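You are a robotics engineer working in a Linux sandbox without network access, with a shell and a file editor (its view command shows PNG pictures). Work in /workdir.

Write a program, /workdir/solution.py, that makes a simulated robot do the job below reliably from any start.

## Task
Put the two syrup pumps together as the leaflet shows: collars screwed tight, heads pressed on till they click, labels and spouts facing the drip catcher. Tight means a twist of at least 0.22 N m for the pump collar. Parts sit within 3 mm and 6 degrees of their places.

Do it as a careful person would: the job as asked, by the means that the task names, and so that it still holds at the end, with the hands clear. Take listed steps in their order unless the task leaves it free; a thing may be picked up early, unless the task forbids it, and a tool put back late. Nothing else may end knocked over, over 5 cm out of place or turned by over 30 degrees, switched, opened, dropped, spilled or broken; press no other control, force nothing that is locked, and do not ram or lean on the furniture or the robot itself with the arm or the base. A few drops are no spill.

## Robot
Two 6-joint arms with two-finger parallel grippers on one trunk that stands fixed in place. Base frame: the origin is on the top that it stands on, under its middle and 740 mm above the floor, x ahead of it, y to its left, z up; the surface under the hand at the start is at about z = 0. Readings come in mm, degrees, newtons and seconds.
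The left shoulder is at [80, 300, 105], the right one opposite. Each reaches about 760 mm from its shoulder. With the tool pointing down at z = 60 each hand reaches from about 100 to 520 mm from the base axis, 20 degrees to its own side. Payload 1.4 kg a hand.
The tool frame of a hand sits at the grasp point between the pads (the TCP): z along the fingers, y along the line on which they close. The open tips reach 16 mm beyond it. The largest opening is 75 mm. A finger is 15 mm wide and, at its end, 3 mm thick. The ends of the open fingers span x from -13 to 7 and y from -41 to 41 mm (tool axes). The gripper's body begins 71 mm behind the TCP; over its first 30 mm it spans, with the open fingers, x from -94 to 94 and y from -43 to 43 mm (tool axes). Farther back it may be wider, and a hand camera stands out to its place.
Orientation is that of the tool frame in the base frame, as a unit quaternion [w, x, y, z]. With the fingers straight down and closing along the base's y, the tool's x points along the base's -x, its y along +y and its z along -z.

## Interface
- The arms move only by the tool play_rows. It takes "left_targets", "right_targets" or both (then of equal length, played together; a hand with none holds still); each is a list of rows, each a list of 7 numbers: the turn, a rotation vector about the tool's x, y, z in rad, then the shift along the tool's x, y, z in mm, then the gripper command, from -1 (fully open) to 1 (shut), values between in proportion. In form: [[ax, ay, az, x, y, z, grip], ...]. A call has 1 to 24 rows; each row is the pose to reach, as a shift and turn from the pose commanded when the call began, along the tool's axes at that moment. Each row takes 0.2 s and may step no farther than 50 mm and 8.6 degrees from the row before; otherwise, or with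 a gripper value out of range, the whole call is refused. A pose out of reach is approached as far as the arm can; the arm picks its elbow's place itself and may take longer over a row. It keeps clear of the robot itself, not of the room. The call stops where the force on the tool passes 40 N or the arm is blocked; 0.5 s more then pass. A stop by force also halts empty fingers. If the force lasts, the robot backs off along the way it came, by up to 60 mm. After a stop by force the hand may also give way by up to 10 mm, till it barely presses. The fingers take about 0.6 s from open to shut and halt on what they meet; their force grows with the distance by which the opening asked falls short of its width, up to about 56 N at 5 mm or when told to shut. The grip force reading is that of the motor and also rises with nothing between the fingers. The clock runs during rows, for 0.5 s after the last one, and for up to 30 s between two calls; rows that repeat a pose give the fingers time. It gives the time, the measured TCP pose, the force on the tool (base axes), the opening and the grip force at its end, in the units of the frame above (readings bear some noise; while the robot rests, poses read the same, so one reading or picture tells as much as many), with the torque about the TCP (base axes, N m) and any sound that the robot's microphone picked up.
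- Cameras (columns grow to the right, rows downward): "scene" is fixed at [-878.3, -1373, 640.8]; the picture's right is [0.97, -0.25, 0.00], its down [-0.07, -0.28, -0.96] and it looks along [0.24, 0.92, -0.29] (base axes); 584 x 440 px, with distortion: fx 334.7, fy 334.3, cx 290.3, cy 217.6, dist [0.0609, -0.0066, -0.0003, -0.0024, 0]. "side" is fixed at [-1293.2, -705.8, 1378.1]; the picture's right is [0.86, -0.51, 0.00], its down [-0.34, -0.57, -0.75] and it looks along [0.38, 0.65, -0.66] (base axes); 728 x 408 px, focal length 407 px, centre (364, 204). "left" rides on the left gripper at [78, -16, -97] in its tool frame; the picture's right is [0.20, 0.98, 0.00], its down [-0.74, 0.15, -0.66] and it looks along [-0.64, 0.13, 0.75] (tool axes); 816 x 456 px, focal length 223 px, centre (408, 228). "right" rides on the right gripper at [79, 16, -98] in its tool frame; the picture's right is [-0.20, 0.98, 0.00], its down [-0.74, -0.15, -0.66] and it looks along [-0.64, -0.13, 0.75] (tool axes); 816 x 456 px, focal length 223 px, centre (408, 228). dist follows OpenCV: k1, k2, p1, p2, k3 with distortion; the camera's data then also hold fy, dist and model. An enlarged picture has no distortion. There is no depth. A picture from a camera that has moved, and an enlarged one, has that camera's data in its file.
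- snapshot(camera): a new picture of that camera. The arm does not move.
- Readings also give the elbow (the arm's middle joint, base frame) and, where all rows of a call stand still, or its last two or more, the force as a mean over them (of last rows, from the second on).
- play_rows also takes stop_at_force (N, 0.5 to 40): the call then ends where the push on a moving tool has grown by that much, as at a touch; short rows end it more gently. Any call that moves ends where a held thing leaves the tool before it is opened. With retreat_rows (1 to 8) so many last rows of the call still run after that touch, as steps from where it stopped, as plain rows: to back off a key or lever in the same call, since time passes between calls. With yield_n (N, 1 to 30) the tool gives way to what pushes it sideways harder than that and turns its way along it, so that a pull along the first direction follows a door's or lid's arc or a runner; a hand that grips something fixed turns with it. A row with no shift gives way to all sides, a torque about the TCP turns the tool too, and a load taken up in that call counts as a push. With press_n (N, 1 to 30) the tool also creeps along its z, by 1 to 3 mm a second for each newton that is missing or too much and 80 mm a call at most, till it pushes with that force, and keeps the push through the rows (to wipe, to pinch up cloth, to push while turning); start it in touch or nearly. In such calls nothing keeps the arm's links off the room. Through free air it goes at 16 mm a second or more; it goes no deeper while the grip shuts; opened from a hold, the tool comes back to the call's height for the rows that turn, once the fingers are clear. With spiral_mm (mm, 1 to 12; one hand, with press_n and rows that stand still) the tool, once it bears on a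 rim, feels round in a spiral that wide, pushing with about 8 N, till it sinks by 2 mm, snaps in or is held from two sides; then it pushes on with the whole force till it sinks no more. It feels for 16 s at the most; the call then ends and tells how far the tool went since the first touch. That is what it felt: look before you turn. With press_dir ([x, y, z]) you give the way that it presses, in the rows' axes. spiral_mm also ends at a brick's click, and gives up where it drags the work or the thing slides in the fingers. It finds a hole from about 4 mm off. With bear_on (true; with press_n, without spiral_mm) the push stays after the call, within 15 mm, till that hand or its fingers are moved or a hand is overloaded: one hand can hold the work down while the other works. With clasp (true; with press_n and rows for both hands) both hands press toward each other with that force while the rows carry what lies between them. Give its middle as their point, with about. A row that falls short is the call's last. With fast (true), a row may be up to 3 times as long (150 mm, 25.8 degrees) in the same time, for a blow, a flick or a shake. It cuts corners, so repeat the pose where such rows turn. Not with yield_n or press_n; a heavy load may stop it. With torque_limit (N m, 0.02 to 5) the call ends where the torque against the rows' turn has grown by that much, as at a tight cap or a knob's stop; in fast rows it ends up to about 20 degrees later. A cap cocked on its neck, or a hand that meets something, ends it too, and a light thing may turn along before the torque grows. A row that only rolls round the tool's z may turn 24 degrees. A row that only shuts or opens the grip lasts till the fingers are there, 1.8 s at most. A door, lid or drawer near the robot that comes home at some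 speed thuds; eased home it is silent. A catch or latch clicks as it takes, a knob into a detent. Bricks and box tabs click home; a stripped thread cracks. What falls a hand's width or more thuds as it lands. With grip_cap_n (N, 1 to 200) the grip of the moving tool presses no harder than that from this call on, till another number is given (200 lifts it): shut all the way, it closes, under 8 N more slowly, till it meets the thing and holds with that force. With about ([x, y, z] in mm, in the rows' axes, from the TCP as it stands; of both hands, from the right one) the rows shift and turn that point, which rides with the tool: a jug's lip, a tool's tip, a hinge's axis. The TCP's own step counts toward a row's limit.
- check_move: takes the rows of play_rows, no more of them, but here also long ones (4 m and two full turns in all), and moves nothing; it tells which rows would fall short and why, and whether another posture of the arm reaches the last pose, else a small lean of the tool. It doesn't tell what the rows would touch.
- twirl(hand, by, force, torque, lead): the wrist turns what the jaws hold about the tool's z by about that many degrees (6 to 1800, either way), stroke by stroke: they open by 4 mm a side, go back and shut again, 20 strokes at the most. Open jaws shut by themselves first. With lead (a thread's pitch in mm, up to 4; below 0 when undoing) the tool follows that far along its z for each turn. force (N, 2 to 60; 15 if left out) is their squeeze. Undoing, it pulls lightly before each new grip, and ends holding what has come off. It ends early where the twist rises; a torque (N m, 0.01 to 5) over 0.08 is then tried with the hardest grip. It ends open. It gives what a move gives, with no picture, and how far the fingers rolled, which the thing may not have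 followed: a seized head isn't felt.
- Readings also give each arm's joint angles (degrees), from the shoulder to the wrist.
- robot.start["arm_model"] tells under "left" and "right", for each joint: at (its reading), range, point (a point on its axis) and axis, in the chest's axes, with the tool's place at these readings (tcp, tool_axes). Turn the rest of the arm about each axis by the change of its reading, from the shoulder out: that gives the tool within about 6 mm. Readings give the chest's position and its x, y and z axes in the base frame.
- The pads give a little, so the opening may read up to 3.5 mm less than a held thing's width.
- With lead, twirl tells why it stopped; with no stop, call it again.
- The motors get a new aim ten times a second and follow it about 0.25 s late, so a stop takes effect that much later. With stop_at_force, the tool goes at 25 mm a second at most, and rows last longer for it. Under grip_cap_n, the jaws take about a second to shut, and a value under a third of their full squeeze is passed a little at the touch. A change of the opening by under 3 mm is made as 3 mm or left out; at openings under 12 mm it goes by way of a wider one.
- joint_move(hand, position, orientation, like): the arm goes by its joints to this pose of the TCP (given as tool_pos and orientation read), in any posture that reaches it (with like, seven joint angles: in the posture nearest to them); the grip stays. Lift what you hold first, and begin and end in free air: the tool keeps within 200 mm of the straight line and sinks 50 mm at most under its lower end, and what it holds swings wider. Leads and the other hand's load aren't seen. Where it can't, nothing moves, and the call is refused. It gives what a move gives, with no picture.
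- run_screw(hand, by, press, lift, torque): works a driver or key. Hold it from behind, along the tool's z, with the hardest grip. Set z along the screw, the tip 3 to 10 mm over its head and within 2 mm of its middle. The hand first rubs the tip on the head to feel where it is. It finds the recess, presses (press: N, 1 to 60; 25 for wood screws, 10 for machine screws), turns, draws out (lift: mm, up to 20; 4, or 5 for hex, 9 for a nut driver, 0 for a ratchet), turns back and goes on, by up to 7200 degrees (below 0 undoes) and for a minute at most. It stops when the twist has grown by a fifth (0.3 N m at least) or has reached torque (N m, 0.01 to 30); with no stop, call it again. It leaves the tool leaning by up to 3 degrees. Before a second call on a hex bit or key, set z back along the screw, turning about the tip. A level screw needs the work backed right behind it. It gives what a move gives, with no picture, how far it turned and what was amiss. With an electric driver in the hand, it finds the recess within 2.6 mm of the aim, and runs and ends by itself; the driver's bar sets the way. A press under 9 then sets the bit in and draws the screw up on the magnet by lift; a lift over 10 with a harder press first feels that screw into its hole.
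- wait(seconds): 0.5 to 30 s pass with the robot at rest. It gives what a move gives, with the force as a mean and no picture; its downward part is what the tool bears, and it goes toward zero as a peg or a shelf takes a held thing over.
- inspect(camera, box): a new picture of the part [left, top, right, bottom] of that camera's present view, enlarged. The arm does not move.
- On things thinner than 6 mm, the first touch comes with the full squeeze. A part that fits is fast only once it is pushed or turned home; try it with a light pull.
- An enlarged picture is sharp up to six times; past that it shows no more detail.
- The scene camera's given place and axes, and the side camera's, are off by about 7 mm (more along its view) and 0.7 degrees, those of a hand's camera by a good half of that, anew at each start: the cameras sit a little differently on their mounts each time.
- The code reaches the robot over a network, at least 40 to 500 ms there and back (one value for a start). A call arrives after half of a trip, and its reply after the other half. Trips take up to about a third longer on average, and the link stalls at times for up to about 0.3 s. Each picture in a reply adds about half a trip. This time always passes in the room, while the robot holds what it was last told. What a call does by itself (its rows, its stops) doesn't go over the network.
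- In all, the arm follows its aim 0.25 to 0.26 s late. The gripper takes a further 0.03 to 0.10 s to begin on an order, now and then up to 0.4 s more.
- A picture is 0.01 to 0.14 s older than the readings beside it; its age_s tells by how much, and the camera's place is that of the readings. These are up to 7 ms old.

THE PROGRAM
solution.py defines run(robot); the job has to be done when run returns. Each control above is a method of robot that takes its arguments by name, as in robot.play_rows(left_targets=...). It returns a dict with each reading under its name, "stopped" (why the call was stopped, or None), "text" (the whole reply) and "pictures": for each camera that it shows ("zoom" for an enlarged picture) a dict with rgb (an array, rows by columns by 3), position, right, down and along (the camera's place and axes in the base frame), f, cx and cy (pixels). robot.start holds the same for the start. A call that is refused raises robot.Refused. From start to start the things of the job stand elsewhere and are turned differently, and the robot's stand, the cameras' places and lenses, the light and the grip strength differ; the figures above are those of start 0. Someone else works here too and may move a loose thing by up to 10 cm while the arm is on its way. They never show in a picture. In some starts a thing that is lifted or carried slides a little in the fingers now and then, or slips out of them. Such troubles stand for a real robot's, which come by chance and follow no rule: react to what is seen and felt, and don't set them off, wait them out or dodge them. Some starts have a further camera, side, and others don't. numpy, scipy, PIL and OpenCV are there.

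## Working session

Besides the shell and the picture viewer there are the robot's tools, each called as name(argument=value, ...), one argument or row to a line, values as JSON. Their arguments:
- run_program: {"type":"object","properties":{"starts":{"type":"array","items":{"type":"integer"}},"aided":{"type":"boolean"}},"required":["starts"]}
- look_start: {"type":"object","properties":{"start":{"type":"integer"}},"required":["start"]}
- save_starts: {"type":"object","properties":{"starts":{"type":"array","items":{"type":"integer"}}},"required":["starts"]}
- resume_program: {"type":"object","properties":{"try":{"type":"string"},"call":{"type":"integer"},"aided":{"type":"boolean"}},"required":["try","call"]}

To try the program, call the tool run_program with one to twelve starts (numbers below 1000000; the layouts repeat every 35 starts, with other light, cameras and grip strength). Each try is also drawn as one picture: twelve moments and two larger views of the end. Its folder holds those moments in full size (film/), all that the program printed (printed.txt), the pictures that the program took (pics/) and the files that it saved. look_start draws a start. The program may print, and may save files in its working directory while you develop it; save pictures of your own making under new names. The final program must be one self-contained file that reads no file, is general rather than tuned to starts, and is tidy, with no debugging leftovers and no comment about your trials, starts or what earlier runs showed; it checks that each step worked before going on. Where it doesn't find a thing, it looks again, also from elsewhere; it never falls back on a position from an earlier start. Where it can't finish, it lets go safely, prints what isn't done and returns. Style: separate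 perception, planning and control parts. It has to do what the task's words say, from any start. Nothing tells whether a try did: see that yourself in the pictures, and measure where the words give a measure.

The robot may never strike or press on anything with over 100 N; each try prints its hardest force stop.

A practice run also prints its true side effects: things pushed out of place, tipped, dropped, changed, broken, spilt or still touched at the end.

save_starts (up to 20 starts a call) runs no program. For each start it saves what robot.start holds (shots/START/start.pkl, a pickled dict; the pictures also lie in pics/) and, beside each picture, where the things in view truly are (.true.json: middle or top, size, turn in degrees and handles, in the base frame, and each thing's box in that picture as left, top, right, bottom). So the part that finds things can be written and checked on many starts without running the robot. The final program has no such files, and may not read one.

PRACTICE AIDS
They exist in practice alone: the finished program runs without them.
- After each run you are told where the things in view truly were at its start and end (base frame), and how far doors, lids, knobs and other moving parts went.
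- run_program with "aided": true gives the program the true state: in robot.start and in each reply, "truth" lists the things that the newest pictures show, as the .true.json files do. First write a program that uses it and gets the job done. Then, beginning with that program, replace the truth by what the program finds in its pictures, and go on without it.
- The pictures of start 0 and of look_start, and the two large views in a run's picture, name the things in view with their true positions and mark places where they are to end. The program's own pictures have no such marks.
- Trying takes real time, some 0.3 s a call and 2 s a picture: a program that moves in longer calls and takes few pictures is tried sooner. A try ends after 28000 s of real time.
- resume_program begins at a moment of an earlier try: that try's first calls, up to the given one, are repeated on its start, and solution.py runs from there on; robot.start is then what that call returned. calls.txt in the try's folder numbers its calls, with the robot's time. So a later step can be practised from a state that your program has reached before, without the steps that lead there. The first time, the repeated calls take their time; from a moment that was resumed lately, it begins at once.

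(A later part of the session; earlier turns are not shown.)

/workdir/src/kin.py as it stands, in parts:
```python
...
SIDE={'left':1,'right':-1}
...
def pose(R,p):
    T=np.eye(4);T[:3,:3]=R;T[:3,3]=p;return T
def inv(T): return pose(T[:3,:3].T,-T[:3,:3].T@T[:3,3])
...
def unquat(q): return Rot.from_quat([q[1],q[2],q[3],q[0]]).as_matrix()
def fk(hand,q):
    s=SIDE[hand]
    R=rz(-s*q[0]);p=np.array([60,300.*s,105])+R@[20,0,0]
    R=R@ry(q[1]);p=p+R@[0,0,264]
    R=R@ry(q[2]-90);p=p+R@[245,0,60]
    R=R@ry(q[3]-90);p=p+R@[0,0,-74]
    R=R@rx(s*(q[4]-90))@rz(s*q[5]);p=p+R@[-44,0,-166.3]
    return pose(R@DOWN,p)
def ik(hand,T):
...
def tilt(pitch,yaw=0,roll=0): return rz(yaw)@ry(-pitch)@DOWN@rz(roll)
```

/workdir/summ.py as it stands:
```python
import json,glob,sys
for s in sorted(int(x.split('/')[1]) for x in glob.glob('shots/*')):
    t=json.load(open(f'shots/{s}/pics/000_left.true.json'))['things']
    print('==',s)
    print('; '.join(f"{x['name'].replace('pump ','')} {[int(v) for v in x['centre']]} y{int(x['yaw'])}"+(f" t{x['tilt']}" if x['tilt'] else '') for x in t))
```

View /workdir/pics/a.png

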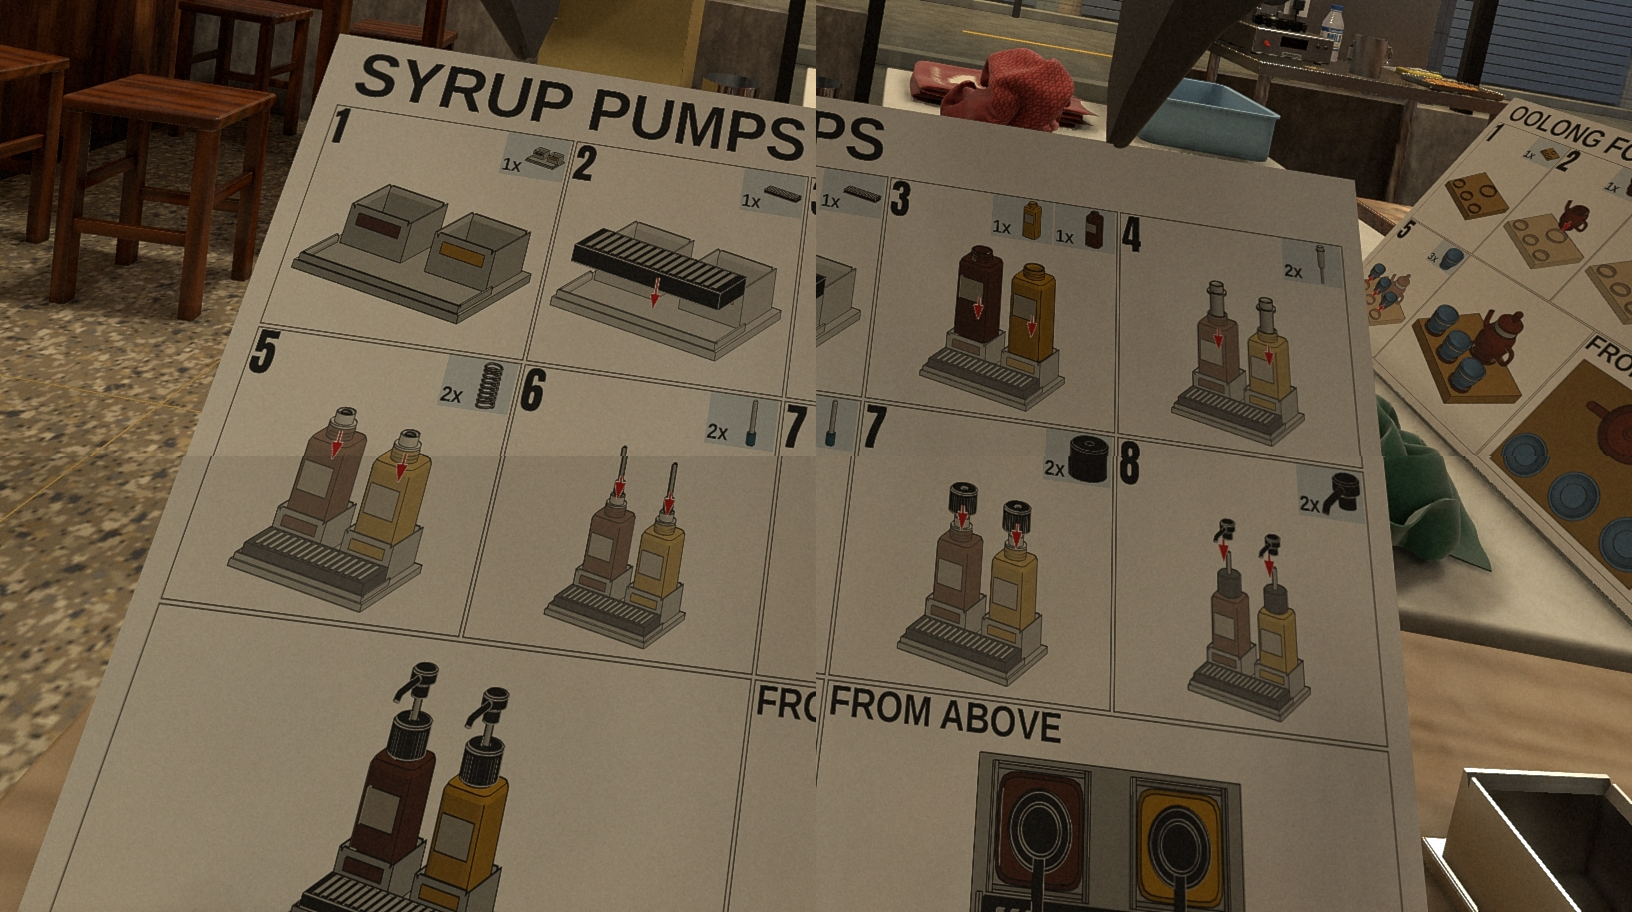

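```bash
cd /workdir
cat > src/exp_base.py <<'E'
import pickle
CAM={'left':np.array([78,-16,-97.]),'right':np.array([79,16,-98.])}
class Arm:
    def __init__(s,robot):
        s.robot=robot;s.r=robot.start;s.log=[];s.n=0
        s.cmd={h:s.meas(h) for h in SIDE};s.grip={h:-1 for h in SIDE}
    def meas(s,h): return pose(unquat(s.r[h+'_orientation']),s.r[h+'_tool_pos'])
    def rec(s,kind,r,**kw):
        s.n+=1
        d={k:v for k,v in r.items() if k!='pictures'};d['pics']={c:{k:v for k,v in p.items() if k!='rgb'} for c,p in r['pictures'].items()}
        s.log.append(dict(n=s.n,kind=kind,r=d,last={k:v for k,v in s.r.items() if k not in('pictures','truth')},cmd={h:T.copy() for h,T in s.cmd.items()},**kw))
    def play(s,h,Ts,grip=None,**kw):
        if grip is not None: s.grip[h]=grip
        for i in range(0,len(Ts),24):
            rows=[];I=inv(s.cmd[h])
            for T in Ts[i:i+24]:
                D=I@T;rows.append([*map(float,Rot.from_matrix(D[:3,:3]).as_rotvec()),*map(float,D[:3,3]),s.grip[h]])
            s.r=s.robot.play_rows(**{h+'_targets':rows},**kw);s.cmd[h]=Ts[i:i+24][-1].copy();s.rec('play',s.r,hand=h,kw=kw)
            if s.r['stopped']: print('stopped',s.r['stopped']);s.cmd[h]=s.meas(h);break
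        return s.r
    def jgo(s,h,q,hold=1):
        q0=ik(h,s.cmd[h]);n=1
        while True:
            Ts=[fk(h,q0+(q-q0)*t) for t in np.linspace(0,1,n+1)]
            if all(np.linalg.norm(a[:3,3]-b[:3,3])<45 and Rot.from_matrix(a[:3,:3].T@b[:3,:3]).magnitude()<0.14 for a,b in zip(Ts,Ts[1:])): break
            n+=1
        return s.play(h,Ts[1:]+[Ts[-1]]*hold)
    def line(s,h,T,step=30,hold=1,**kw):
        A=s.cmd[h];w=Rot.from_matrix(A[:3,:3].T@T[:3,:3]).as_rotvec();d=T[:3,3]-A[:3,3]
        n=max(1,int(np.ceil(max(np.linalg.norm(d)/step,np.linalg.norm(w)/0.14))))
        Ts=[pose(A[:3,:3]@Rot.from_rotvec(w*t).as_matrix(),A[:3,3]+d*t) for t in np.arange(1,n+1)/n]
        return s.play(h,Ts+[Ts[-1]]*hold,**kw)
    def snap(s,h):
        r=s.robot.snapshot(camera=h);s.rec('snap',r,hand=h);return r['pictures'][h]
    def zoom(s,h,box):
        r=s.robot.inspect(camera=h,box=[int(v) for v in box]);s.rec('zoom',r,hand=h);return r['pictures']['zoom']
    def save(s): pickle.dump(s.log,open('log.pkl','wb'))
def proj(p,X):
    d=np.array(X)-p['position']; return np.array([d@p['right'],d@p['down']])/(d@p['along'])*p['f']+[p['cx'],p['cy']]
E
cat > exp1.py <<'E'
def safe(h,q):
    T=fk(h,q);s=SIDE[h]
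    pts=np.array([[0,40,16],[0,-40,16],[100,0,-97],[-94,43,-71],[-94,-43,-71],[0,60,-71],[0,-60,-71],[-44,0,-166]])@T[:3,:3].T+T[:3,3]
    if pts[:,2].min()<150: return False
    if ((pts[:,0]>440)&(pts[:,2]<300)).any(): return False
    if (pts[:,1]*s<70).any(): return False
    return True
def run(robot):
    A=Arm(robot);rng=np.random.default_rng(0)
    for h in SIDE: A.line(h,pose(tilt(20),[330,300*SIDE[h],220]))
    for h in SIDE:
        s=SIDE[h];n=0;home=ik(h,A.cmd[h])
        while n<24:
            q=rng.uniform([-30,-30,30,20,35,-115],[60,40,110,86,145,115]);T=fk(h,q)
            look=T[:3,:3]@[-.64,.13*s,.75]
            if look[2]>-0.45 or look[0]<-0.2 or look[1]*s>0.5: continue
            q0=ik(h,A.cmd[h])
            if not all(safe(h,q0+(q-q0)*t) for t in np.linspace(0,1,15)): continue
            A.jgo(h,q);A.snap(h);n+=1
        A.jgo(h,home)
    h='left'
    for ax in range(3):
        for d in [1]*8+[-1]*12:
            T=A.cmd[h].copy();T[ax,3]+=d;A.play(h,[T])
    A.save()
E
cat src/kin.py src/exp_base.py exp1.py > solution.py
```

```text
(no output)
```

run_program(
  starts=[1,6],
  aided=true,
)

```text
start 1: the program ran to its end; ended at 266 s after 174 calls; force stops 0; side effects: none; picture: runs/006_start1/film.png
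truly, at the start (base frame, mm): syrup stand middle [500.0, -159.0, 24.0], turned 9.0 degrees; drip catcher middle [287.0, -76.0, 9.0], turned 170.0 degrees; brown sugar jar middle [173.0, 96.0, 67.0], turned -126.0 degrees; pump barrel middle [347.0, 237.0, 14.0], turned 91.0 degrees; pump spring middle [364.0, 24.0, 15.0], turned 170.0 degrees; pump plunger middle [307.0, 218.0, 46.0], turned -85.0 degrees; honey jar middle [483.0, -324.0, 67.0], turned 110.0 degrees; pump barrel middle [188.0, -190.0, 11.0], turned -50.0 degrees; pump spring middle [370.0, -222.0, 15.0], turned -3.0 degrees; pump collar middle [402.0, 312.0, 16.0], turned 72.0 degrees; pump head middle [205.0, 360.0, 14.0], turned 173.0 degrees; pump collar middle [366.0, -309.0, 16.0], turned -176.0 degrees; pump head middle [399.0, 115.0, 14.0], turned 40.0 degrees; parts drainer middle [295.0, -270.0, 24.0], turned -90.0 degrees; parts drainer middle [305.0, 246.0, 24.0], turned -85.0 degrees; leaflet middle [561.0, 181.0, 133.0], turned -86.0 degrees
truly, at the end (base frame, mm): syrup stand middle [500.0, -159.0, 24.0], turned 9.0 degrees; drip catcher middle [287.0, -76.0, 9.0], turned 170.0 degrees; brown sugar jar middle [173.0, 96.0, 67.0], turned -126.0 degrees; pump barrel middle [347.0, 237.0, 14.0], turned 91.0 degrees; pump spring middle [364.0, 24.0, 15.0], turned 170.0 degrees; pump plunger middle [307.0, 218.0, 46.0], turned -85.0 degrees; honey jar middle [483.0, -324.0, 67.0], turned 110.0 degrees; pump barrel middle [188.0, -190.0, 11.0], turned -50.0 degrees; pump spring middle [370.0, -222.0, 15.0], turned -3.0 degrees; pump plunger middle [295.0, -242.0, 46.0], turned -90.0 degrees; pump collar middle [402.0, 312.0, 16.0], turned 72.0 degrees; pump head middle [205.0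, 360.0, 14.0], turned 173.0 degrees; pump collar middle [366.0, -309.0, 16.0], turned -176.0 degrees; pump head middle [399.0, 115.0, 14.0], turned 40.0 degrees; parts drainer middle [305.0, 246.0, 24.0], turned -85.0 degrees; parts drainer middle [295.0, -270.0, 24.0], turned -90.0 degrees

start 6: the program ran to its end; ended at 320 s after 174 calls; force stops 0; side effects: none; picture: runs/006_start6/film.png
truly, at the start (base frame, mm): syrup stand middle [370.0, -20.0, 24.0], turned -88.0 degrees; drip catcher middle [178.0, 14.0, 9.0], turned -173.0 degrees; brown sugar jar middle [383.0, 164.0, 67.0], turned -115.0 degrees; pump barrel middle [150.0, 139.0, 11.0], turned 27.0 degrees; pump spring middle [364.0, 313.0, 15.0], turned -163.0 degrees; honey jar middle [415.0, -239.0, 67.0], turned 6.0 degrees; pump barrel middle [174.0, -273.0, 11.0], turned 174.0 degrees; pump spring middle [429.0, -141.0, 15.0], turned 38.0 degrees; pump plunger middle [299.0, -221.0, 46.0], turned -92.0 degrees; pump collar middle [415.0, 307.0, 16.0], turned -85.0 degrees; pump head middle [183.0, 258.0, 14.0], turned -91.0 degrees; pump collar middle [406.0, -328.0, 16.0], turned 56.0 degrees; pump head middle [136.0, -133.0, 14.0], turned -135.0 degrees; parts drainer middle [299.0, -248.0, 24.0], turned -92.0 degrees; parts drainer middle [295.0, 230.0, 24.0], turned -90.0 degrees; long divider middle [281.0, -550.0, 24.0], turned -90.0 degrees
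truly, at the end (base frame, mm): syrup stand middle [370.0, -20.0, 24.0], turned -88.0 degrees; drip catcher middle [178.0, 14.0, 9.0], turned -173.0 degrees; brown sugar jar middle [383.0, 164.0, 67.0], turned -115.0 degrees; pump barrel middle [150.0, 139.0, 11.0], turned 27.0 degrees; pump spring middle [364.0, 313.0, 15.0], turned -163.0 degrees; honey jar middle [415.0, -239.0, 67.0], turned 6.0 degrees; pump barrel middle [174.0, -273.0, 11.0], turned 174.0 degrees; pump spring middle [429.0, -141.0, 15.0], turned 38.0 degrees; pump plunger middle [299.0, -221.0, 46.0], turned -92.0 degrees; pump collar middle [415.0, 307.0, 16.0], turned -85.0 degrees; pump head middle [183.0, 258.0, 14.0], turned -91.0 degrees; pump collar middle [406.0, -328.0, 16.0], turned 56.0 degrees; pump head middle [136.0, -133.0, 14.0], turned -135.0 degrees; parts drainer middle [299.0, -248.0, 24.0], turned -92.0 degrees; parts drainer middle [295.0, 230.0, 24.0], turned -90.0 degrees; long divider middle [281.0, -550.0, 24.0], turned -90.0 degrees
```

```bash
ls /workdir/runs /workdir/runs/006*
```

```text
/workdir/runs:
002_start1
003_start1
004_start1
005_start1
006_start1
006_start6

/workdir/runs/006_start1:
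calls.txt
film
film.png
log.pkl
pics
printed.txt
solution.py

/workdir/runs/006_start6:
calls.txt
film
film.png
log.pkl
pics
printed.txt
solution.py
```

```bash
cd /workdir; cat > t.py <<'E'
import sys;sys.path.insert(0,'src')
from kin import *
import pickle
for run in ('006_start1','006_start6'):
  L=pickle.load(open(f'runs/{run}/log.pkl','rb'))
  E=[]
  for e in L:
    if e['kind']!='play':continue
    h=e['hand'];r=e['r'];M=pose(unquat(r[h+'_orientation']),r[h+'_tool_pos']);C=e['cmd'][h]
    dq=ik(h,M)-ik(h,C)
    if e['n']>114:
        if run=='006_start1' and e['n']<175: print(e['n'],r['time'],C[:3,3]-[330,300,220],M[:3,3]-[330,300,220],dq,r[h+'_wrist_force'])
    else: E.append(np.r_[M[:3,3]-C[:3,3],dq])
  E=np.array(E);print(E.mean(0),E.std(0),np.abs(E).max(0))
E
python3 t.py; python3 -c "
from PIL import Image
import glob
f=sorted(glob.glob('runs/006_start6/pics/0[0-9][0-9]_left.png'))[1:9]
W=Image.new('RGB',(1632,456*4))
for i,x in enumerate(f): W.paste(Image.open(x),(816*(i%2),456*(i//2)))
W.resize((1224,1368)).save('pics/a.png')"
```

```text
115 216.0 [ 1.  0. -0.] [1.1 1.7 0.3] [-0.21  0.33 -0.42  0.39  0.11 -0.47] [0.0, 0.8, 0.7]
116 216.9 [ 2.  0. -0.] [1.1 1.7 0.3] [-0.21  0.12 -0.23  0.41  0.11 -0.47] [0.1, 1.2, -0.5]
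117 217.7 [ 3.  0. -0.] [1.1 1.7 0.3] [-0.21 -0.09 -0.04  0.44  0.11 -0.47] [-0.3, 0.4, -0.7]
118 218.6 [ 4.  0. -0.] [ 1.5  1.7 -0.4] [-0.21 -0.17  0.18  0.4   0.12 -0.47] [-2.5, 1.1, -1.4]
119 219.4 [ 5.  0. -0.] [ 1.5  1.7 -0.4] [-0.21 -0.38  0.37  0.42  0.12 -0.47] [-0.7, -0.2, -1.7]
120 220.3 [ 6.  0. -0.] [ 3.1  1.8 -0.9] [-0.23 -0.29  0.42  0.29  0.11 -0.48] [-0.5, 0.0, -1.6]
121 221.1 [ 7.  0. -0.] [ 4.2  1.8 -0.3] [-0.23 -0.33  0.33  0.31  0.11 -0.48] [-2.3, 0.2, -1.9]
122 222.0 [ 8.  0. -0.] [6.1 1.9 0. ] [-0.25 -0.22  0.17  0.24  0.1  -0.5 ] [-3.2, 0.7, -1.1]
123 222.8 [ 7.  0. -0.] [ 6.   1.1 -0.1] [-0.08 -0.04  0.03  0.2   0.16 -0.34] [2.9, 1.7, 3.2]
124 223.7 [ 6.  0. -0.] [ 6.   1.3 -0.1] [-0.13  0.17 -0.17  0.18  0.16 -0.27] [1.4, -0.7, 1.0]
125 224.5 [ 5.  0. -0.] [5.2 1.  0.1] [-0.06  0.23 -0.27  0.23  0.18 -0.21] [2.7, 1.4, 1.3]
126 225.4 [ 4.  0. -0.] [ 4.3  1.  -0.4] [-0.06  0.21 -0.13  0.11  0.17 -0.32] [1.3, 0.2, 2.2]
127 226.2 [ 3.  0. -0.] [ 3.5  0.7 -0.5] [ 0.01  0.24 -0.13  0.08  0.19 -0.26] [2.5, 0.5, 1.9]
128 227.1 [ 2.  0. -0.] [ 2.4  1.  -0.5] [-0.06  0.33 -0.23  0.2   0.17 -0.32] [1.1, 0.7, 1.8]
129 228.0 [ 1.  0. -0.] [ 1.4  1.1 -0.9] [-0.08  0.29 -0.1   0.1   0.16 -0.34] [1.5, 0.8, 1.3]
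130 228.8 [-0.  0. -0.] [ 1.4  1.3 -0.9] [-0.13  0.5  -0.28  0.08  0.16 -0.27] [1.8, 0.8, 1.0]
131 229.7 [-1.  0. -0.] [-0.9  1.4 -0.8] [-0.15  0.24 -0.07  0.13  0.15 -0.3 ] [1.9, 0.2, 2.0]
132 230.5 [-2.  0. -0.] [-1.   0.9 -0.1] [-0.04  0.27 -0.23  0.03  0.19 -0.19] [1.4, 0.2, 0.5]
133 231.3 [-3.  0. -0.] [-1.4  0.9 -0.4] [-0.04  0.37 -0.25 -0.05  0.19 -0.19] [1.7, 0.0, 1.3]
134 232.2 [-4.  0. -0.] [-2.6  1.2 -0.3] [-0.11  0.34 -0.24 -0.03  0.17 -0.26] [1.7, 0.7, 1.0]
135 233.0 [-4.  1. -0.] [-3.   1.7 -0.3] [-0.    0.26 -0.16 -0.02  0.23 -0.04] [1.7, -0.3, 1.5]
136 233.9 [-4.  2. -0.] [-3.3  2.  -0.3] [ 0.16  0.19 -0.11 -0.01  0.28  0.11] [1.6, -0.8, 1.8]
137 234.7 [-4.  3. -0.] [-3.2  2.4 -0.4] [ 0.22  0.2  -0.09 -0.03  0.17  0.08] [0.9, -0.3, 1.4]
138 235.6 [-4.  4. -0.] [-3.4  3.8 -0.6] [ 0.21  0.14  0.01 -0.08  0.28  0.05] [1.2, -1.1, 1.2]
139 236.4 [-4.  5. -0.] [-3.2  4.6 -0.7] [ 0.26  0.18  0.   -0.11  0.3   0.09] [1.3, -1.4, 1.7]
140 237.2 [-4.  6. -0.] [-3.4  6.2 -0.6] [ 0.12  0.14  0.01 -0.08  0.27  0.07] [0.8, -0.7, 0.0]
141 238.1 [-4.  7. -0.] [-3.4  6.8 -0.7] [ 0.21  0.13  0.04 -0.11  0.3   0.15] [0.2, -0.4, -0.6]
142 238.9 [-4.  8. -0.] [-3.5  7.5 -0.6] [ 0.28  0.12  0.03 -0.08  0.32  0.22] [0.6, -0.6, 0.7]
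143 239.8 [-4.  7. -0.] [-3.4  6.7 -0.4] [ 0.16  0.16 -0.06 -0.03  0.15  0.02] [-1.4, 0.3, -1.5]
144 240.6 [-4.  6. -0.] [-3.4  7.2 -0.4] [-0.11  0.17 -0.06 -0.03  0.19 -0.15] [-0.5, 0.1, 0.2]
145 241.5 [-4.  5. -0.] [-3.4  6.5 -0.4] [-0.25  0.17 -0.06 -0.03  0.01 -0.37] [-0.5, -0.5, -0.2]
146 242.3 [-4.  4. -0.] [-3.2  5.9 -0.6] [-0.34  0.2  -0.04 -0.08 -0.02 -0.46] [0.8, 0.8, 1.6]
147 243.2 [-4.  3. -0.] [-3.2  4.1 -0.5] [-0.16  0.2  -0.07 -0.06  0.02 -0.39] [-2.9, 1.3, -3.4]
148 244.0 [-4.  2. -0.] [-3.4  2.7 -0.3] [-0.14  0.17 -0.09 -0.   -0.09 -0.36] [2.3, 0.4, 1.6]
149 244.9 [-4.  1. -0.] [-3.1  1.7 -0.8] [-0.14  0.19  0.01 -0.13 -0.11 -0.47] [0.9, 0.0, 0.8]
150 245.8 [-4.  0. -0.] [-3.   0.1 -0.6] [-0.08  0.23 -0.07 -0.08 -0.2  -0.39] [0.2, 0.4, 0.2]
151 246.6 [-4. -1. -0.] [-3.2 -0.9 -0.6] [-0.08  0.19 -0.03 -0.08 -0.2  -0.4 ] [0.2, 1.1, 0.1]
152 247.5 [-4. -2. -0.] [-3.3 -1.7 -0.4] [-0.13  0.18 -0.08 -0.03 -0.22 -0.44] [1.7, 0.4, 1.8]
153 248.3 [-4. -3. -0.] [-3.2 -2.2 -0.4] [-0.25  0.2  -0.09 -0.03 -0.24 -0.44] [0.2, 0.2, 0.6]
154 249.1 [-4. -4. -0.] [-3.2 -3.4 -0.4] [-0.28  0.2  -0.09 -0.04 -0.36 -0.45] [0.0, 0.4, 0.5]
155 250.0 [-4. -4.  1.] [-3.4 -4.  -0.3] [-0.15  0.19  0.12 -0.12 -0.32 -0.32] [-0.7, 0.3, 0.0]
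156 250.8 [-4. -4.  2.] [-3.8 -3.7  0. ] [-0.21  0.05  0.42 -0.28 -0.34 -0.39] [-0.2, -0.6, -1.4]
157 251.7 [-4. -4.  3.] [-3.5 -3.9  0.7] [-0.17 -0.02  0.57 -0.48 -0.32 -0.34] [-1.2, 1.0, -1.1]
158 252.5 [-4. -4.  4.] [-4.3 -3.4  1.6] [-0.29 -0.1   0.64 -0.36 -0.35 -0.34] [-0.1, 0.3, -0.3]
159 253.4 [-4. -4.  5.] [-4.2 -4.   3.8] [-0.14 -0.18  0.46 -0.32 -0.31 -0.32] [-3.8, 1.8, -6.1]
160 254.3 [-4. -4.  6.] [-4.2 -4.   5.5] [-0.14 -0.12  0.24 -0.16 -0.31 -0.32] [-0.6, 0.2, -1.7]
161 255.1 [-4. -4.  7.] [-3.9 -4.   6.4] [-0.14 -0.18  0.33 -0.31 -0.31 -0.32] [-3.3, 0.8, -4.0]
162 256.0 [-4. -4.  8.] [-3.9 -4.1  6.9] [-0.12 -0.22  0.5  -0.43 -0.3  -0.3 ] [-1.6, 0.3, -2.1]
163 256.8 [-4. -4.  7.] [-3.9 -4.1  6.9] [-0.12 -0.13  0.17 -0.19 -0.3  -0.3 ] [0.8, 0.9, 2.6]
164 257.7 [-4. -4.  6.] [-3.9 -4.2  6.4] [-0.1   0.02 -0.11  0.05 -0.3  -0.28] [0.5, 0.8, 1.9]
165 258.6 [-4. -4.  5.] [-4.5 -4.1  5.5] [-0.12 -0.1  -0.03  0.09 -0.31 -0.3 ] [0.5, 0.4, 1.4]
166 259.4 [-4. -4.  4.] [-4.3 -3.9  3.7] [-0.17  0.09 -0.03  0.13 -0.32 -0.34] [1.6, -0.1, 1.1]
167 260.2 [-4. -4.  3.] [-3.9 -3.6  3.2] [-0.24  0.21 -0.27  0.24 -0.33 -0.3 ] [1.1, 0.0, 0.9]
168 261.1 [-4. -4.  2.] [-4.1 -4.   2. ] [-0.15  0.26 -0.28  0.32 -0.32 -0.32] [1.7, 0.4, 1.8]
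169 261.9 [-4. -4.  1.] [-4.4 -3.9  0.7] [-0.17  0.28 -0.24  0.38 -0.33 -0.34] [-0.1, -0.3, 1.7]
170 262.8 [-4. -4. -0.] [-4.6 -4.1 -0.4] [-0.12  0.23 -0.17  0.36 -0.31 -0.3 ] [1.1, 0.0, 1.3]
171 263.6 [-4. -4. -1.] [-3.9 -4.1 -1.1] [-0.12  0.29 -0.28  0.29 -0.31 -0.3 ] [1.4, 0.3, 2.4]
172 264.5 [-4. -4. -2.] [-4.1 -3.9 -2. ] [-0.17  0.26 -0.28  0.32 -0.33 -0.34] [0.8, 0.0, 1.5]
173 265.3 [-4. -4. -3.] [-3.5 -4.6 -3.1] [-0.01  0.38 -0.36  0.28 -0.27 -0.2 ] [1.4, 0.6, 2.0]
174 266.2 [-4. -4. -4.] [-3.8 -4.4 -4.5] [-0.06  0.39 -0.29  0.31 -0.27 -0.13] [2.6, 0.4, 1.3]
[ 0.24  0.09 -0.48 -0.02  0.02  0.05 -0.02 -0.01 -0.1 ] [1.33 1.04 1.22 0.25 0.32 0.45 0.38 0.38 0.36] [3.4  3.02 3.44 0.58 0.82 1.48 1.48 0.93 0.92]
[ 0.26  0.24 -0.51  0.02 -0.02  0.09 -0.05  0.05  0.04] [1.39 1.   1.22 0.21 0.28 0.39 0.28 0.3  0.33] [3.5  2.56 3.45 0.58 0.68 1.08 0.69 0.73 0.76]
```

View /workdir/pics/a.png

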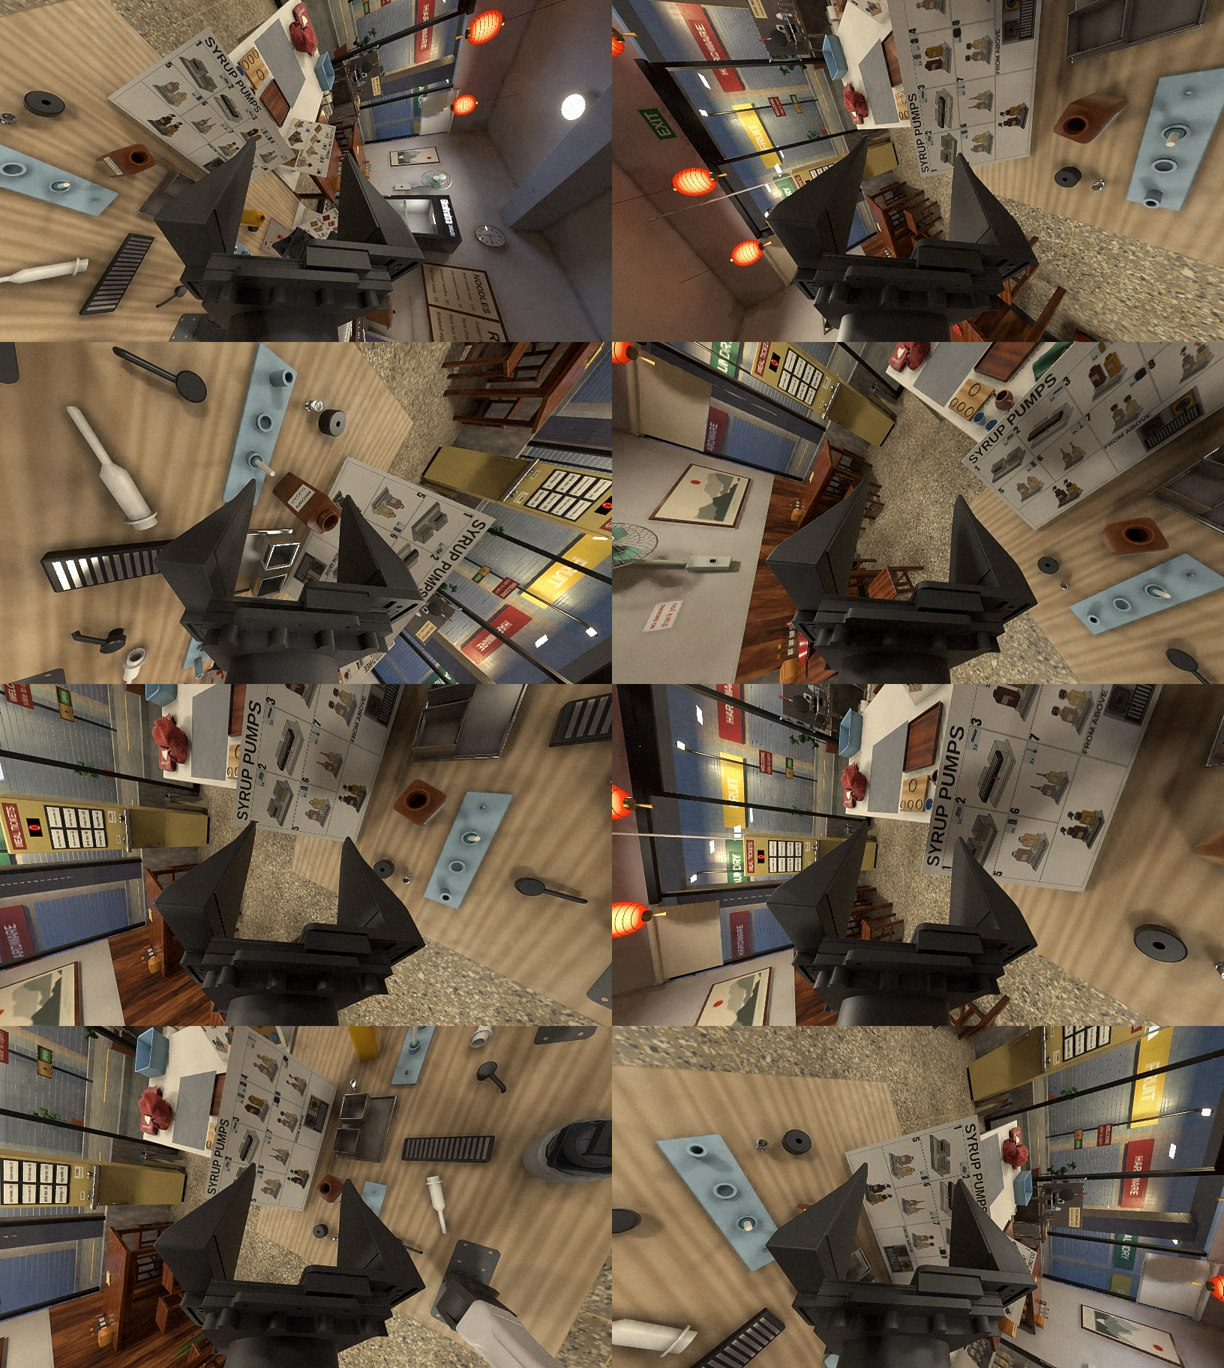

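```bash
cd /workdir; cat > ba0.py <<'E'
import sys;sys.path.insert(0,'src')
from kin import *
import pickle,cv2,time
import scipy.sparse as sp
from scipy.sparse.csgraph import connected_components
run=sys.argv[1]
L=pickle.load(open(f'runs/{run}/log.pkl','rb'))
V=[]
for i,e in enumerate(L):
    if e['kind']!='snap':continue
    h=e['hand'];p=e['r']['pics'][h];r=e['last']
    im=cv2.imread(f"runs/{run}/pics/{e['n']:03d}_{h}.png")
    R=np.c_[p['right'],p['down'],p['along']];U,_,Vt=np.linalg.svd(R);R=U@Vt
    M=pose(unquat(r[h+'_orientation']),r[h+'_tool_pos'])
    V.append(dict(h=h,im=im,T=pose(R,p['position']),f=p['f'],c=np.array([p['cx'],p['cy']]),M=M,q=ik(h,M),qc=ik(h,e['cmd'][h]),n=e['n'],F=r[h+'_wrist_force']))
for h in SIDE:
    X=np.array([inv(v['M'])@v['T'] for v in V if v['h']==h]);print(h,X.mean(0).round(4).tolist(),X.std(0).max(),[v['f'] for v in V if v['h']==h][0])
    S=np.array([v['im'] for v in V if v['h']==h]).max(3)
    m=(np.percentile(S,75,axis=0)<85).astype(np.uint8);m[:150]=0
    m=cv2.dilate(cv2.morphologyEx(m,cv2.MORPH_CLOSE,np.ones((15,15))),np.ones((15,15)))
    cv2.imwrite(f'pics/mask_{h}.png',m*255)
    sift=cv2.SIFT_create(2500,contrastThreshold=0.02,enable_precise_upscale=True)
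    for v in V:
        if v['h']!=h: continue
        k,d=sift.detectAndCompute(cv2.cvtColor(v['im'],cv2.COLOR_BGR2GRAY),255-m*255)
        v['uv']=np.array([a.pt for a in k])+0.5;v['d']=np.sqrt(d/d.sum(1,keepdims=True));v['x']=(v['uv']-v['c'])/v['f'];v['sz']=np.array([a.size for a in k])
t0=time.time()
off=np.cumsum([0]+[len(v['x']) for v in V]);ed=[]
for i,a in enumerate(V):
    for j,b in enumerate(V[:i]):
        S=a['d']@b['d'].T;k=S.argmax(1);s1=S[np.arange(len(k)),k];mut=S.argmax(0)[k]==np.arange(len(k));S[np.arange(len(k)),k]=0;s2=S.max(1)
        ok=mut&((1-s1)<0.64*(1-s2));ia=np.where(ok)[0];ib=k[ok]
        if len(ia)<15: continue
        Em,m=cv2.findEssentialMat(a['x'][ia],b['x'][ib],np.eye(3),cv2.USAC_ACCURATE,0.999,1.0/223)
        if m is None or m.sum()<15: continue
        m=m.ravel()>0;ed.append(np.c_[ia[m]+off[i],ib[m]+off[j]])
print('pairs',len(ed),time.time()-t0);ed=np.vstack(ed)
n,lab=connected_components(sp.coo_matrix((np.ones(len(ed)),(ed[:,0],ed[:,1])),shape=(off[-1],)*2),directed=False)
ci=np.repeat(np.arange(len(V)),np.diff(off));x=np.vstack([v['x'] for v in V])
keep=np.bincount(lab)[lab]>=3
ci,x=ci[keep],x[keep];_,pi=np.unique(lab[keep],return_inverse=True)
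for v in V: v.pop('d');v.pop('im')
pickle.dump((V,ci,pi,x),open(f'pics/tracks_{run}.pkl','wb'));print(pi.max()+1,len(pi))
E
python3 ba0.py 006_start1; python3 ba0.py 006_start6
cat > ba1.py <<'E'
import sys;sys.path.insert(0,'src')
from kin import *
import pickle
import scipy.sparse as sp
def skew(v):
    S=np.zeros(v.shape[:-1]+(3,3));S[...,0,1]=-v[...,2];S[...,0,2]=v[...,1];S[...,1,0]=v[...,2];S[...,1,2]=-v[...,0];S[...,2,0]=-v[...,1];S[...,2,1]=v[...,0];return S
def ba(V,ci,pi,x,iters=30):
    T0=np.array([v['T'] for v in V]);T=T0.copy();N=len(V);P=pi.max()+1
    b=np.c_[x,np.ones(len(x))];b/=np.linalg.norm(b,axis=1,keepdims=True)
    O=T[:,:3,3].mean(0)
    d=np.einsum('nij,nj->ni',T[ci,:3,:3],b);u=np.zeros((P,3));np.add.at(u,pi,d);u/=np.linalg.norm(u,axis=1,keepdims=True)
    rho=np.clip(-u[:,2]/350,1/3000,1)
    for it in range(iters):
        e1=np.cross(u,[0.3,0.5,0.8]);e1/=np.linalg.norm(e1,axis=1,keepdims=True);e2=np.cross(u,e1)
        R=T[ci,:3,:3];w=u[pi]+rho[pi,None]*(O-T[ci,:3,3]);y=np.einsum('nji,nj->ni',R,w)
        z=np.maximum(y[:,2],1e-2);r=(y[:,:2]/z[:,None]-x)*223
        D=np.zeros((len(x),2,3));D[:,0,0]=D[:,1,1]=1/z;D[:,:,2]=-y[:,:2]/z[:,None]**2;D=223*D@R.transpose(0,2,1)
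        Jc=np.concatenate([D@skew(w),-D*rho[pi,None,None]],2);Jp=D@np.stack([e1[pi],e2[pi],O-T[ci,:3,3]],2)
        sc=max(0.5,30*0.7**it);n=np.linalg.norm(r,axis=1);W=np.sqrt(1/(1+(n/sc)**2))*(y[:,2]>1e-2)/0.4
        Jc*=W[:,None,None];Jp*=W[:,None,None];rw=r*W[:,None]
        Hp=np.zeros((P,3,3));np.add.at(Hp,pi,Jp.transpose(0,2,1)@Jp);Hp+=np.diag([100,100,1e6]);gp=np.zeros((P,3));np.add.at(gp,pi,np.einsum('nij,ni->nj',Jp,rw))
        Hi=np.linalg.inv(Hp);Hc=np.zeros((N,6,6));np.add.at(Hc,ci,Jc.transpose(0,2,1)@Jc);gc=np.zeros((N,6));np.add.at(gc,ci,np.einsum('nij,ni->nj',Jc,rw))
        B=Jc.transpose(0,2,1)@Jp
        rows=(ci[:,None,None]*6+np.arange(6)[:,None]+0*np.arange(3)).ravel();cols=(pi[:,None,None]*3+np.arange(3)+0*np.arange(6)[:,None]).ravel()
        Bm=sp.csr_matrix((B.ravel(),(rows,cols)),shape=(6*N,3*P));BH=sp.csr_matrix(((B@Hi[pi]).ravel(),(rows,cols)),shape=(6*N,3*P))
        pw=np.r_[[1/0.06**2]*3,[1/10**2]*3];e=np.c_[Rot.from_matrix(T[:,:3,:3]@T0[:,:3,:3].transpose(0,2,1)).as_rotvec(),T[:,:3,3]-T0[:,:3,3]]
        S=sp.block_diag(Hc+np.diag(pw)).toarray()-(BH@Bm.T).toarray();g=(gc+pw*e).ravel()-BH@gp.ravel()
        dc=-np.linalg.solve(S,g);dp=-np.einsum('nij,nj->ni',Hi,gp+(Bm.T@dc).reshape(-1,3));dc=dc.reshape(-1,6)
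        T[:,:3,:3]=Rot.from_rotvec(dc[:,:3]).as_matrix()@T[:,:3,:3];T[:,:3,3]+=dc[:,3:]
        u=u+e1*dp[:,:1]+e2*dp[:,1:2];nn=np.linalg.norm(u,axis=1);u/=nn[:,None];rho=np.clip((rho+dp[:,2])/nn,1e-5,0.02)
    print('median',np.median(n),(n<1).mean())
    return T,O+u/rho[:,None],n
if __name__=='__main__':
    V,ci,pi,x=pickle.load(open(f'pics/tracks_{sys.argv[1]}.pkl','rb'))
    T,X,n=ba(V,ci,pi,x,40)
    for i,v in enumerate(V):
        v['Tt']=T[i];v['cnt']=((ci==i)&(n<1)).sum()
        Mt=T[i]@inv(v['T'])@v['M']
        if i%2==0:print(v['h'][0],v['cnt'],v['q'].round(0),np.degrees(Rot.from_matrix(T[i,:3,:3]@v['T'][:3,:3].T).as_rotvec()),(Mt[:3,3]-v['M'][:3,3]).round(1),ik(v['h'],Mt)-v['q'])
    pickle.dump((V,X),open(f'pics/ba_{sys.argv[1]}.pkl','wb'))
E
python3 ba1.py 006_start1;python3 ba1.py 006_start6 | head -1
```

```text
left [[0.2021, -0.7384, -0.6434, 78.8088], [0.9794, 0.1525, 0.1327, -15.6673], [0.0002, -0.6569, 0.754, -97.1742], [0.0, 0.0, 0.0, 1.0]] 0.2612386813261439 223.0
left [[0.2033, -0.7387, -0.6426, 78.9261], [0.9791, 0.1536, 0.1332, -15.6501], [0.0003, -0.6562, 0.7546, -97.1559], [0.0, 0.0, 0.0, 1.0]] 0.31312806459248094 223.0[ WARN:0@0.096] global loadsave.cpp:275 findDecoder imread_('runs/006_start1/pics/004_left.png'): can't open/read file: check file path/integrity
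[ WARN:0@0.101] global loadsave.cpp:275 findDecoder imread_('runs/006_start1/pics/007_left.png'): can't open/read file: check file path/integrity
[ WARN:0@0.132] global loadsave.cpp:275 findDecoder imread_('runs/006_start1/pics/014_left.png'): can't open/read file: check file path/integrity
[ WARN:0@0.178] global loadsave.cpp:275 findDecoder imread_('runs/006_start1/pics/024_left.png'): can't open/read file: check file path/integrity
[ WARN:0@0.178] global loadsave.cpp:275 findDecoder imread_('runs/006_start1/pics/026_left.png'): can't open/read file: check file path/integrity
[ WARN:0@0.178] global loadsave.cpp:275 findDecoder imread_('runs/006_start1/pics/028_left.png'): can't open/read file: check file path/integrity
[ WARN:0@0.201] global loadsave.cpp:275 findDecoder imread_('runs/006_start1/pics/034_left.png'): can't open/read file: check file path/integrity
[ WARN:0@0.217] global loadsave.cpp:275 findDecoder imread_('runs/006_start1/pics/038_left.png'): can't open/read file: check file path/integrity
[ WARN:0@0.236] global loadsave.cpp:275 findDecoder imread_('runs/006_start1/pics/042_left.png'): can't open/read file: check file path/integrity
[ WARN:0@0.236] global loadsave.cpp:275 findDecoder imread_('runs/006_start1/pics/045_left.png'): can't open/read file: check file path/integrity
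[ WARN:0@0.236] global loadsave.cpp:275 findDecoder imread_('runs/006_start1/pics/047_left.png'): can't open/read file: check file path/integrity
[ WARN:0@0.267] global loadsave.cpp:275 findDecoder imread_('runs/006_start1/pics/053_left.png'): can't open/read file: check file path/integrity
[ WARN:0@0.267] global loadsave.cpp:275 findDecoder imread_('runs/006_start1/pics/055_left.png'): can't open/read file: check file path/integrity
[ WARN:0@0.267] global loadsave.cpp:275 findDecoder imread_('runs/006_start1/pics/057_left.png'): can't open/read file: check file path/integrity
[ WARN:0@0.267] global loadsave.cpp:275 findDecoder imread_('runs/006_start1/pics/060_right.png'): can't open/read file: check file path/integrity
[ WARN:0@0.267] global loadsave.cpp:275 findDecoder imread_('runs/006_start1/pics/062_right.png'): can't open/read file: check file path/integrity
[ WARN:0@0.267] global loadsave.cpp:275 findDecoder imread_('runs/006_start1/pics/064_right.png'): can't open/read file: check file path/integrity
[ WARN:0@0.268] global loadsave.cpp:275 findDecoder imread_('runs/006_start1/pics/066_right.png'): can't open/read file: check file path/integrity
[ WARN:0@0.268] global loadsave.cpp:275 findDecoder imread_('runs/006_start1/pics/069_right.png'): can't open/read file: check file path/integrity
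[ WARN:0@0.268] global loadsave.cpp:275 findDecoder imread_('runs/006_start1/pics/071_right.png'): can't open/read file: check file path/integrity
[ WARN:0@0.268] global loadsave.cpp:275 findDecoder imread_('runs/006_start1/pics/073_right.png'): can't open/read file: check file path/integrity
[ WARN:0@0.282] global loadsave.cpp:275 findDecoder imread_('runs/006_start1/pics/078_right.png'): can't open/read file: check file path/integrity
[ WARN:0@0.282] global loadsave.cpp:275 findDecoder imread_('runs/006_start1/pics/080_right.png'): can't open/read file: check file path/integrity
[ WARN:0@0.295] global loadsave.cpp:275 findDecoder imread_('runs/006_start1/pics/086_right.png'): can't open/read file: check file path/integrity
[ WARN:0@0.308] global loadsave.cpp:275 findDecoder imread_('runs/006_start1/pics/091_right.png'): can't open/read file: check file path/integrity
[ WARN:0@0.308] global loadsave.cpp:275 findDecoder imread_('runs/006_start1/pics/093_right.png'): can't open/read file: check file path/integrity
[ WARN:0@0.309] global loadsave.cpp:275 findDecoder imread_('runs/006_start1/pics/095_right.png'): can't open/read file: check file path/integrity
[ WARN:0@0.322] global loadsave.cpp:275 findDecoder imread_('runs/006_start1/pics/101_right.png'): can't open/read file: check file path/integrity
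[ WARN:0@0.322] global loadsave.cpp:275 findDecoder imread_('runs/006_start1/pics/103_right.png'): can't open/read file: check file path/integrity
[ WARN:0@0.322] global loadsave.cpp:275 findDecoder imread_('runs/006_start1/pics/105_right.png'): can't open/read file: check file path/integrity
[ WARN:0@0.323] global loadsave.cpp:275 findDecoder imread_('runs/006_start1/pics/107_right.png'): can't open/read file: check file path/integrity
[ WARN:0@0.323] global loadsave.cpp:275 findDecoder imread_('runs/006_start1/pics/109_right.png'): can't open/read file: check file path/integrity
[ WARN:0@0.338] global loadsave.cpp:275 findDecoder imread_('runs/006_start1/pics/113_right.png'): can't open/read file: check file path/integrity
Traceback (most recent call last):
  File "/workdir/ba0.py", line 18, in <module>
    S=np.array([v['im'] for v in V if v['h']==h]).max(3)
      ~~~~~~~~^^^^^^^^^^^^^^^^^^^^^^^^^^^^^^^^^^^
ValueError: setting an array element with a sequence. The requested array has an inhomogeneous shape after 1 dimensions. The detected shape was (24,) + inhomogeneous part.
[ WARN:0@0.033] global loadsave.cpp:275 findDecoder imread_('runs/006_start6/pics/004_left.png'): can't open/read file: check file path/integrity
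[ WARN:0@0.035] global loadsave.cpp:275 findDecoder imread_('runs/006_start6/pics/007_left.png'): can't open/read file: check file path/integrity
[ WARN:0@0.066] global loadsave.cpp:275 findDecoder imread_('runs/006_start6/pics/014_left.png'): can't open/read file: check file path/integrity
[ WARN:0@0.118] global loadsave.cpp:275 findDecoder imread_('runs/006_start6/pics/026_left.png'): can't open/read file: check file path/integrity
[ WARN:0@0.131] global loadsave.cpp:275 findDecoder imread_('runs/006_start6/pics/031_left.png'): can't open/read file: check file path/integrity
[ WARN:0@0.131] global loadsave.cpp:275 findDecoder imread_('runs/006_start6/pics/034_left.png'): can't open/read file: check file path/integrity
[ WARN:0@0.131] global loadsave.cpp:275 findDecoder imread_('runs/006_start6/pics/036_left.png'): can't open/read file: check file path/integrity
[ WARN:0@0.131] global loadsave.cpp:275 findDecoder imread_('runs/006_start6/pics/038_left.png'): can't open/read file: check file path/integrity
[ WARN:0@0.131] global loadsave.cpp:275 findDecoder imread_('runs/006_start6/pics/040_left.png'): can't open/read file: check file path/integrity
[ WARN:0@0.131] global loadsave.cpp:275 findDecoder imread_('runs/006_start6/pics/042_left.png'): can't open/read file: check file path/integrity
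[ WARN:0@0.156] global loadsave.cpp:275 findDecoder imread_('runs/006_start6/pics/049_left.png'): can't open/read file: check file path/integrity
[ WARN:0@0.185] global loadsave.cpp:275 findDecoder imread_('runs/006_start6/pics/055_left.png'): can't open/read file: check file path/integrity
[ WARN:0@0.185] global loadsave.cpp:275 findDecoder imread_('runs/006_start6/pics/057_left.png'): can't open/read file: check file path/integrity
[ WARN:0@0.186] global loadsave.cpp:275 findDecoder imread_('runs/006_start6/pics/060_right.png'): can't open/read file: check file path/integrity
[ WARN:0@0.186] global loadsave.cpp:275 findDecoder imread_('runs/006_start6/pics/062_right.png'): can't open/read file: check file path/integrity
[ WARN:0@0.186] global loadsave.cpp:275 findDecoder imread_('runs/006_start6/pics/064_right.png'): can't open/read file: check file path/integrity
[ WARN:0@0.186] global loadsave.cpp:275 findDecoder imread_('runs/006_start6/pics/066_right.png'): can't open/read file: check file path/integrity
[ WARN:0@0.186] global loadsave.cpp:275 findDecoder imread_('runs/006_start6/pics/069_right.png'): can't open/read file: check file path/integrity
[ WARN:0@0.186] global loadsave.cpp:275 findDecoder imread_('runs/006_start6/pics/071_right.png'): can't open/read file: check file path/integrity
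[ WARN:0@0.186] global loadsave.cpp:275 findDecoder imread_('runs/006_start6/pics/073_right.png'): can't open/read file: check file path/integrity
[ WARN:0@0.186] global loadsave.cpp:275 findDecoder imread_('runs/006_start6/pics/076_right.png'): can't open/read file: check file path/integrity
[ WARN:0@0.199] global loadsave.cpp:275 findDecoder imread_('runs/006_start6/pics/080_right.png'): can't open/read file: check file path/integrity
[ WARN:0@0.214] global loadsave.cpp:275 findDecoder imread_('runs/006_start6/pics/086_right.png'): can't open/read file: check file path/integrity
[ WARN:0@0.242] global loadsave.cpp:275 findDecoder imread_('runs/006_start6/pics/093_right.png'): can't open/read file: check file path/integrity
[ WARN:0@0.243] global loadsave.cpp:275 findDecoder imread_('runs/006_start6/pics/095_right.png'): can't open/read file: check file path/integrity
[ WARN:0@0.258] global loadsave.cpp:275 findDecoder imread_('runs/006_start6/pics/101_right.png'): can't open/read file: check file path/integrity
[ WARN:0@0.258] global loadsave.cpp:275 findDecoder imread_('runs/006_start6/pics/103_right.png'): can't open/read file: check file path/integrity
[ WARN:0@0.258] global loadsave.cpp:275 findDecoder imread_('runs/006_start6/pics/105_right.png'): can't open/read file: check file path/integrity
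[ WARN:0@0.258] global loadsave.cpp:275 findDecoder imread_('runs/006_start6/pics/107_right.png'): can't open/read file: check file path/integrity
[ WARN:0@0.258] global loadsave.cpp:275 findDecoder imread_('runs/006_start6/pics/109_right.png'): can't open/read file: check file path/integrity
[ WARN:0@0.258] global loadsave.cpp:275 findDecoder imread_('runs/006_start6/pics/111_right.png'): can't open/read file: check file path/integrity
Traceback (most recent call last):
  File "/workdir/ba0.py", line 18, in <module>
    S=np.array([v['im'] for v in V if v['h']==h]).max(3)
      ~~~~~~~~^^^^^^^^^^^^^^^^^^^^^^^^^^^^^^^^^^^
ValueError: setting an array element with a sequence. The requested array has an inhomogeneous shape after 1 dimensions. The detected shape was (24,) + inhomogeneous part.
Traceback (most recent call last):
  File "/workdir/ba1.py", line 34, in <module>
    V,ci,pi,x=pickle.load(open(f'pics/tracks_{sys.argv[1]}.pkl','rb'))
                          ~~~~^^^^^^^^^^^^^^^^^^^^^^^^^^^^^^^^^^^^^^^
FileNotFoundError: [Errno 2] No such file or directory: 'pics/tracks_006_start1.pkl'
Traceback (most recent call last):
  File "/workdir/ba1.py", line 34, in <module>
    V,ci,pi,x=pickle.load(open(f'pics/tracks_{sys.argv[1]}.pkl','rb'))
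                          ~~~~^^^^^^^^^^^^^^^^^^^^^^^^^^^^^^^^^^^^^^^
FileNotFoundError: [Errno 2] No such file or directory: 'pics/tracks_006_start6.pkl'
```

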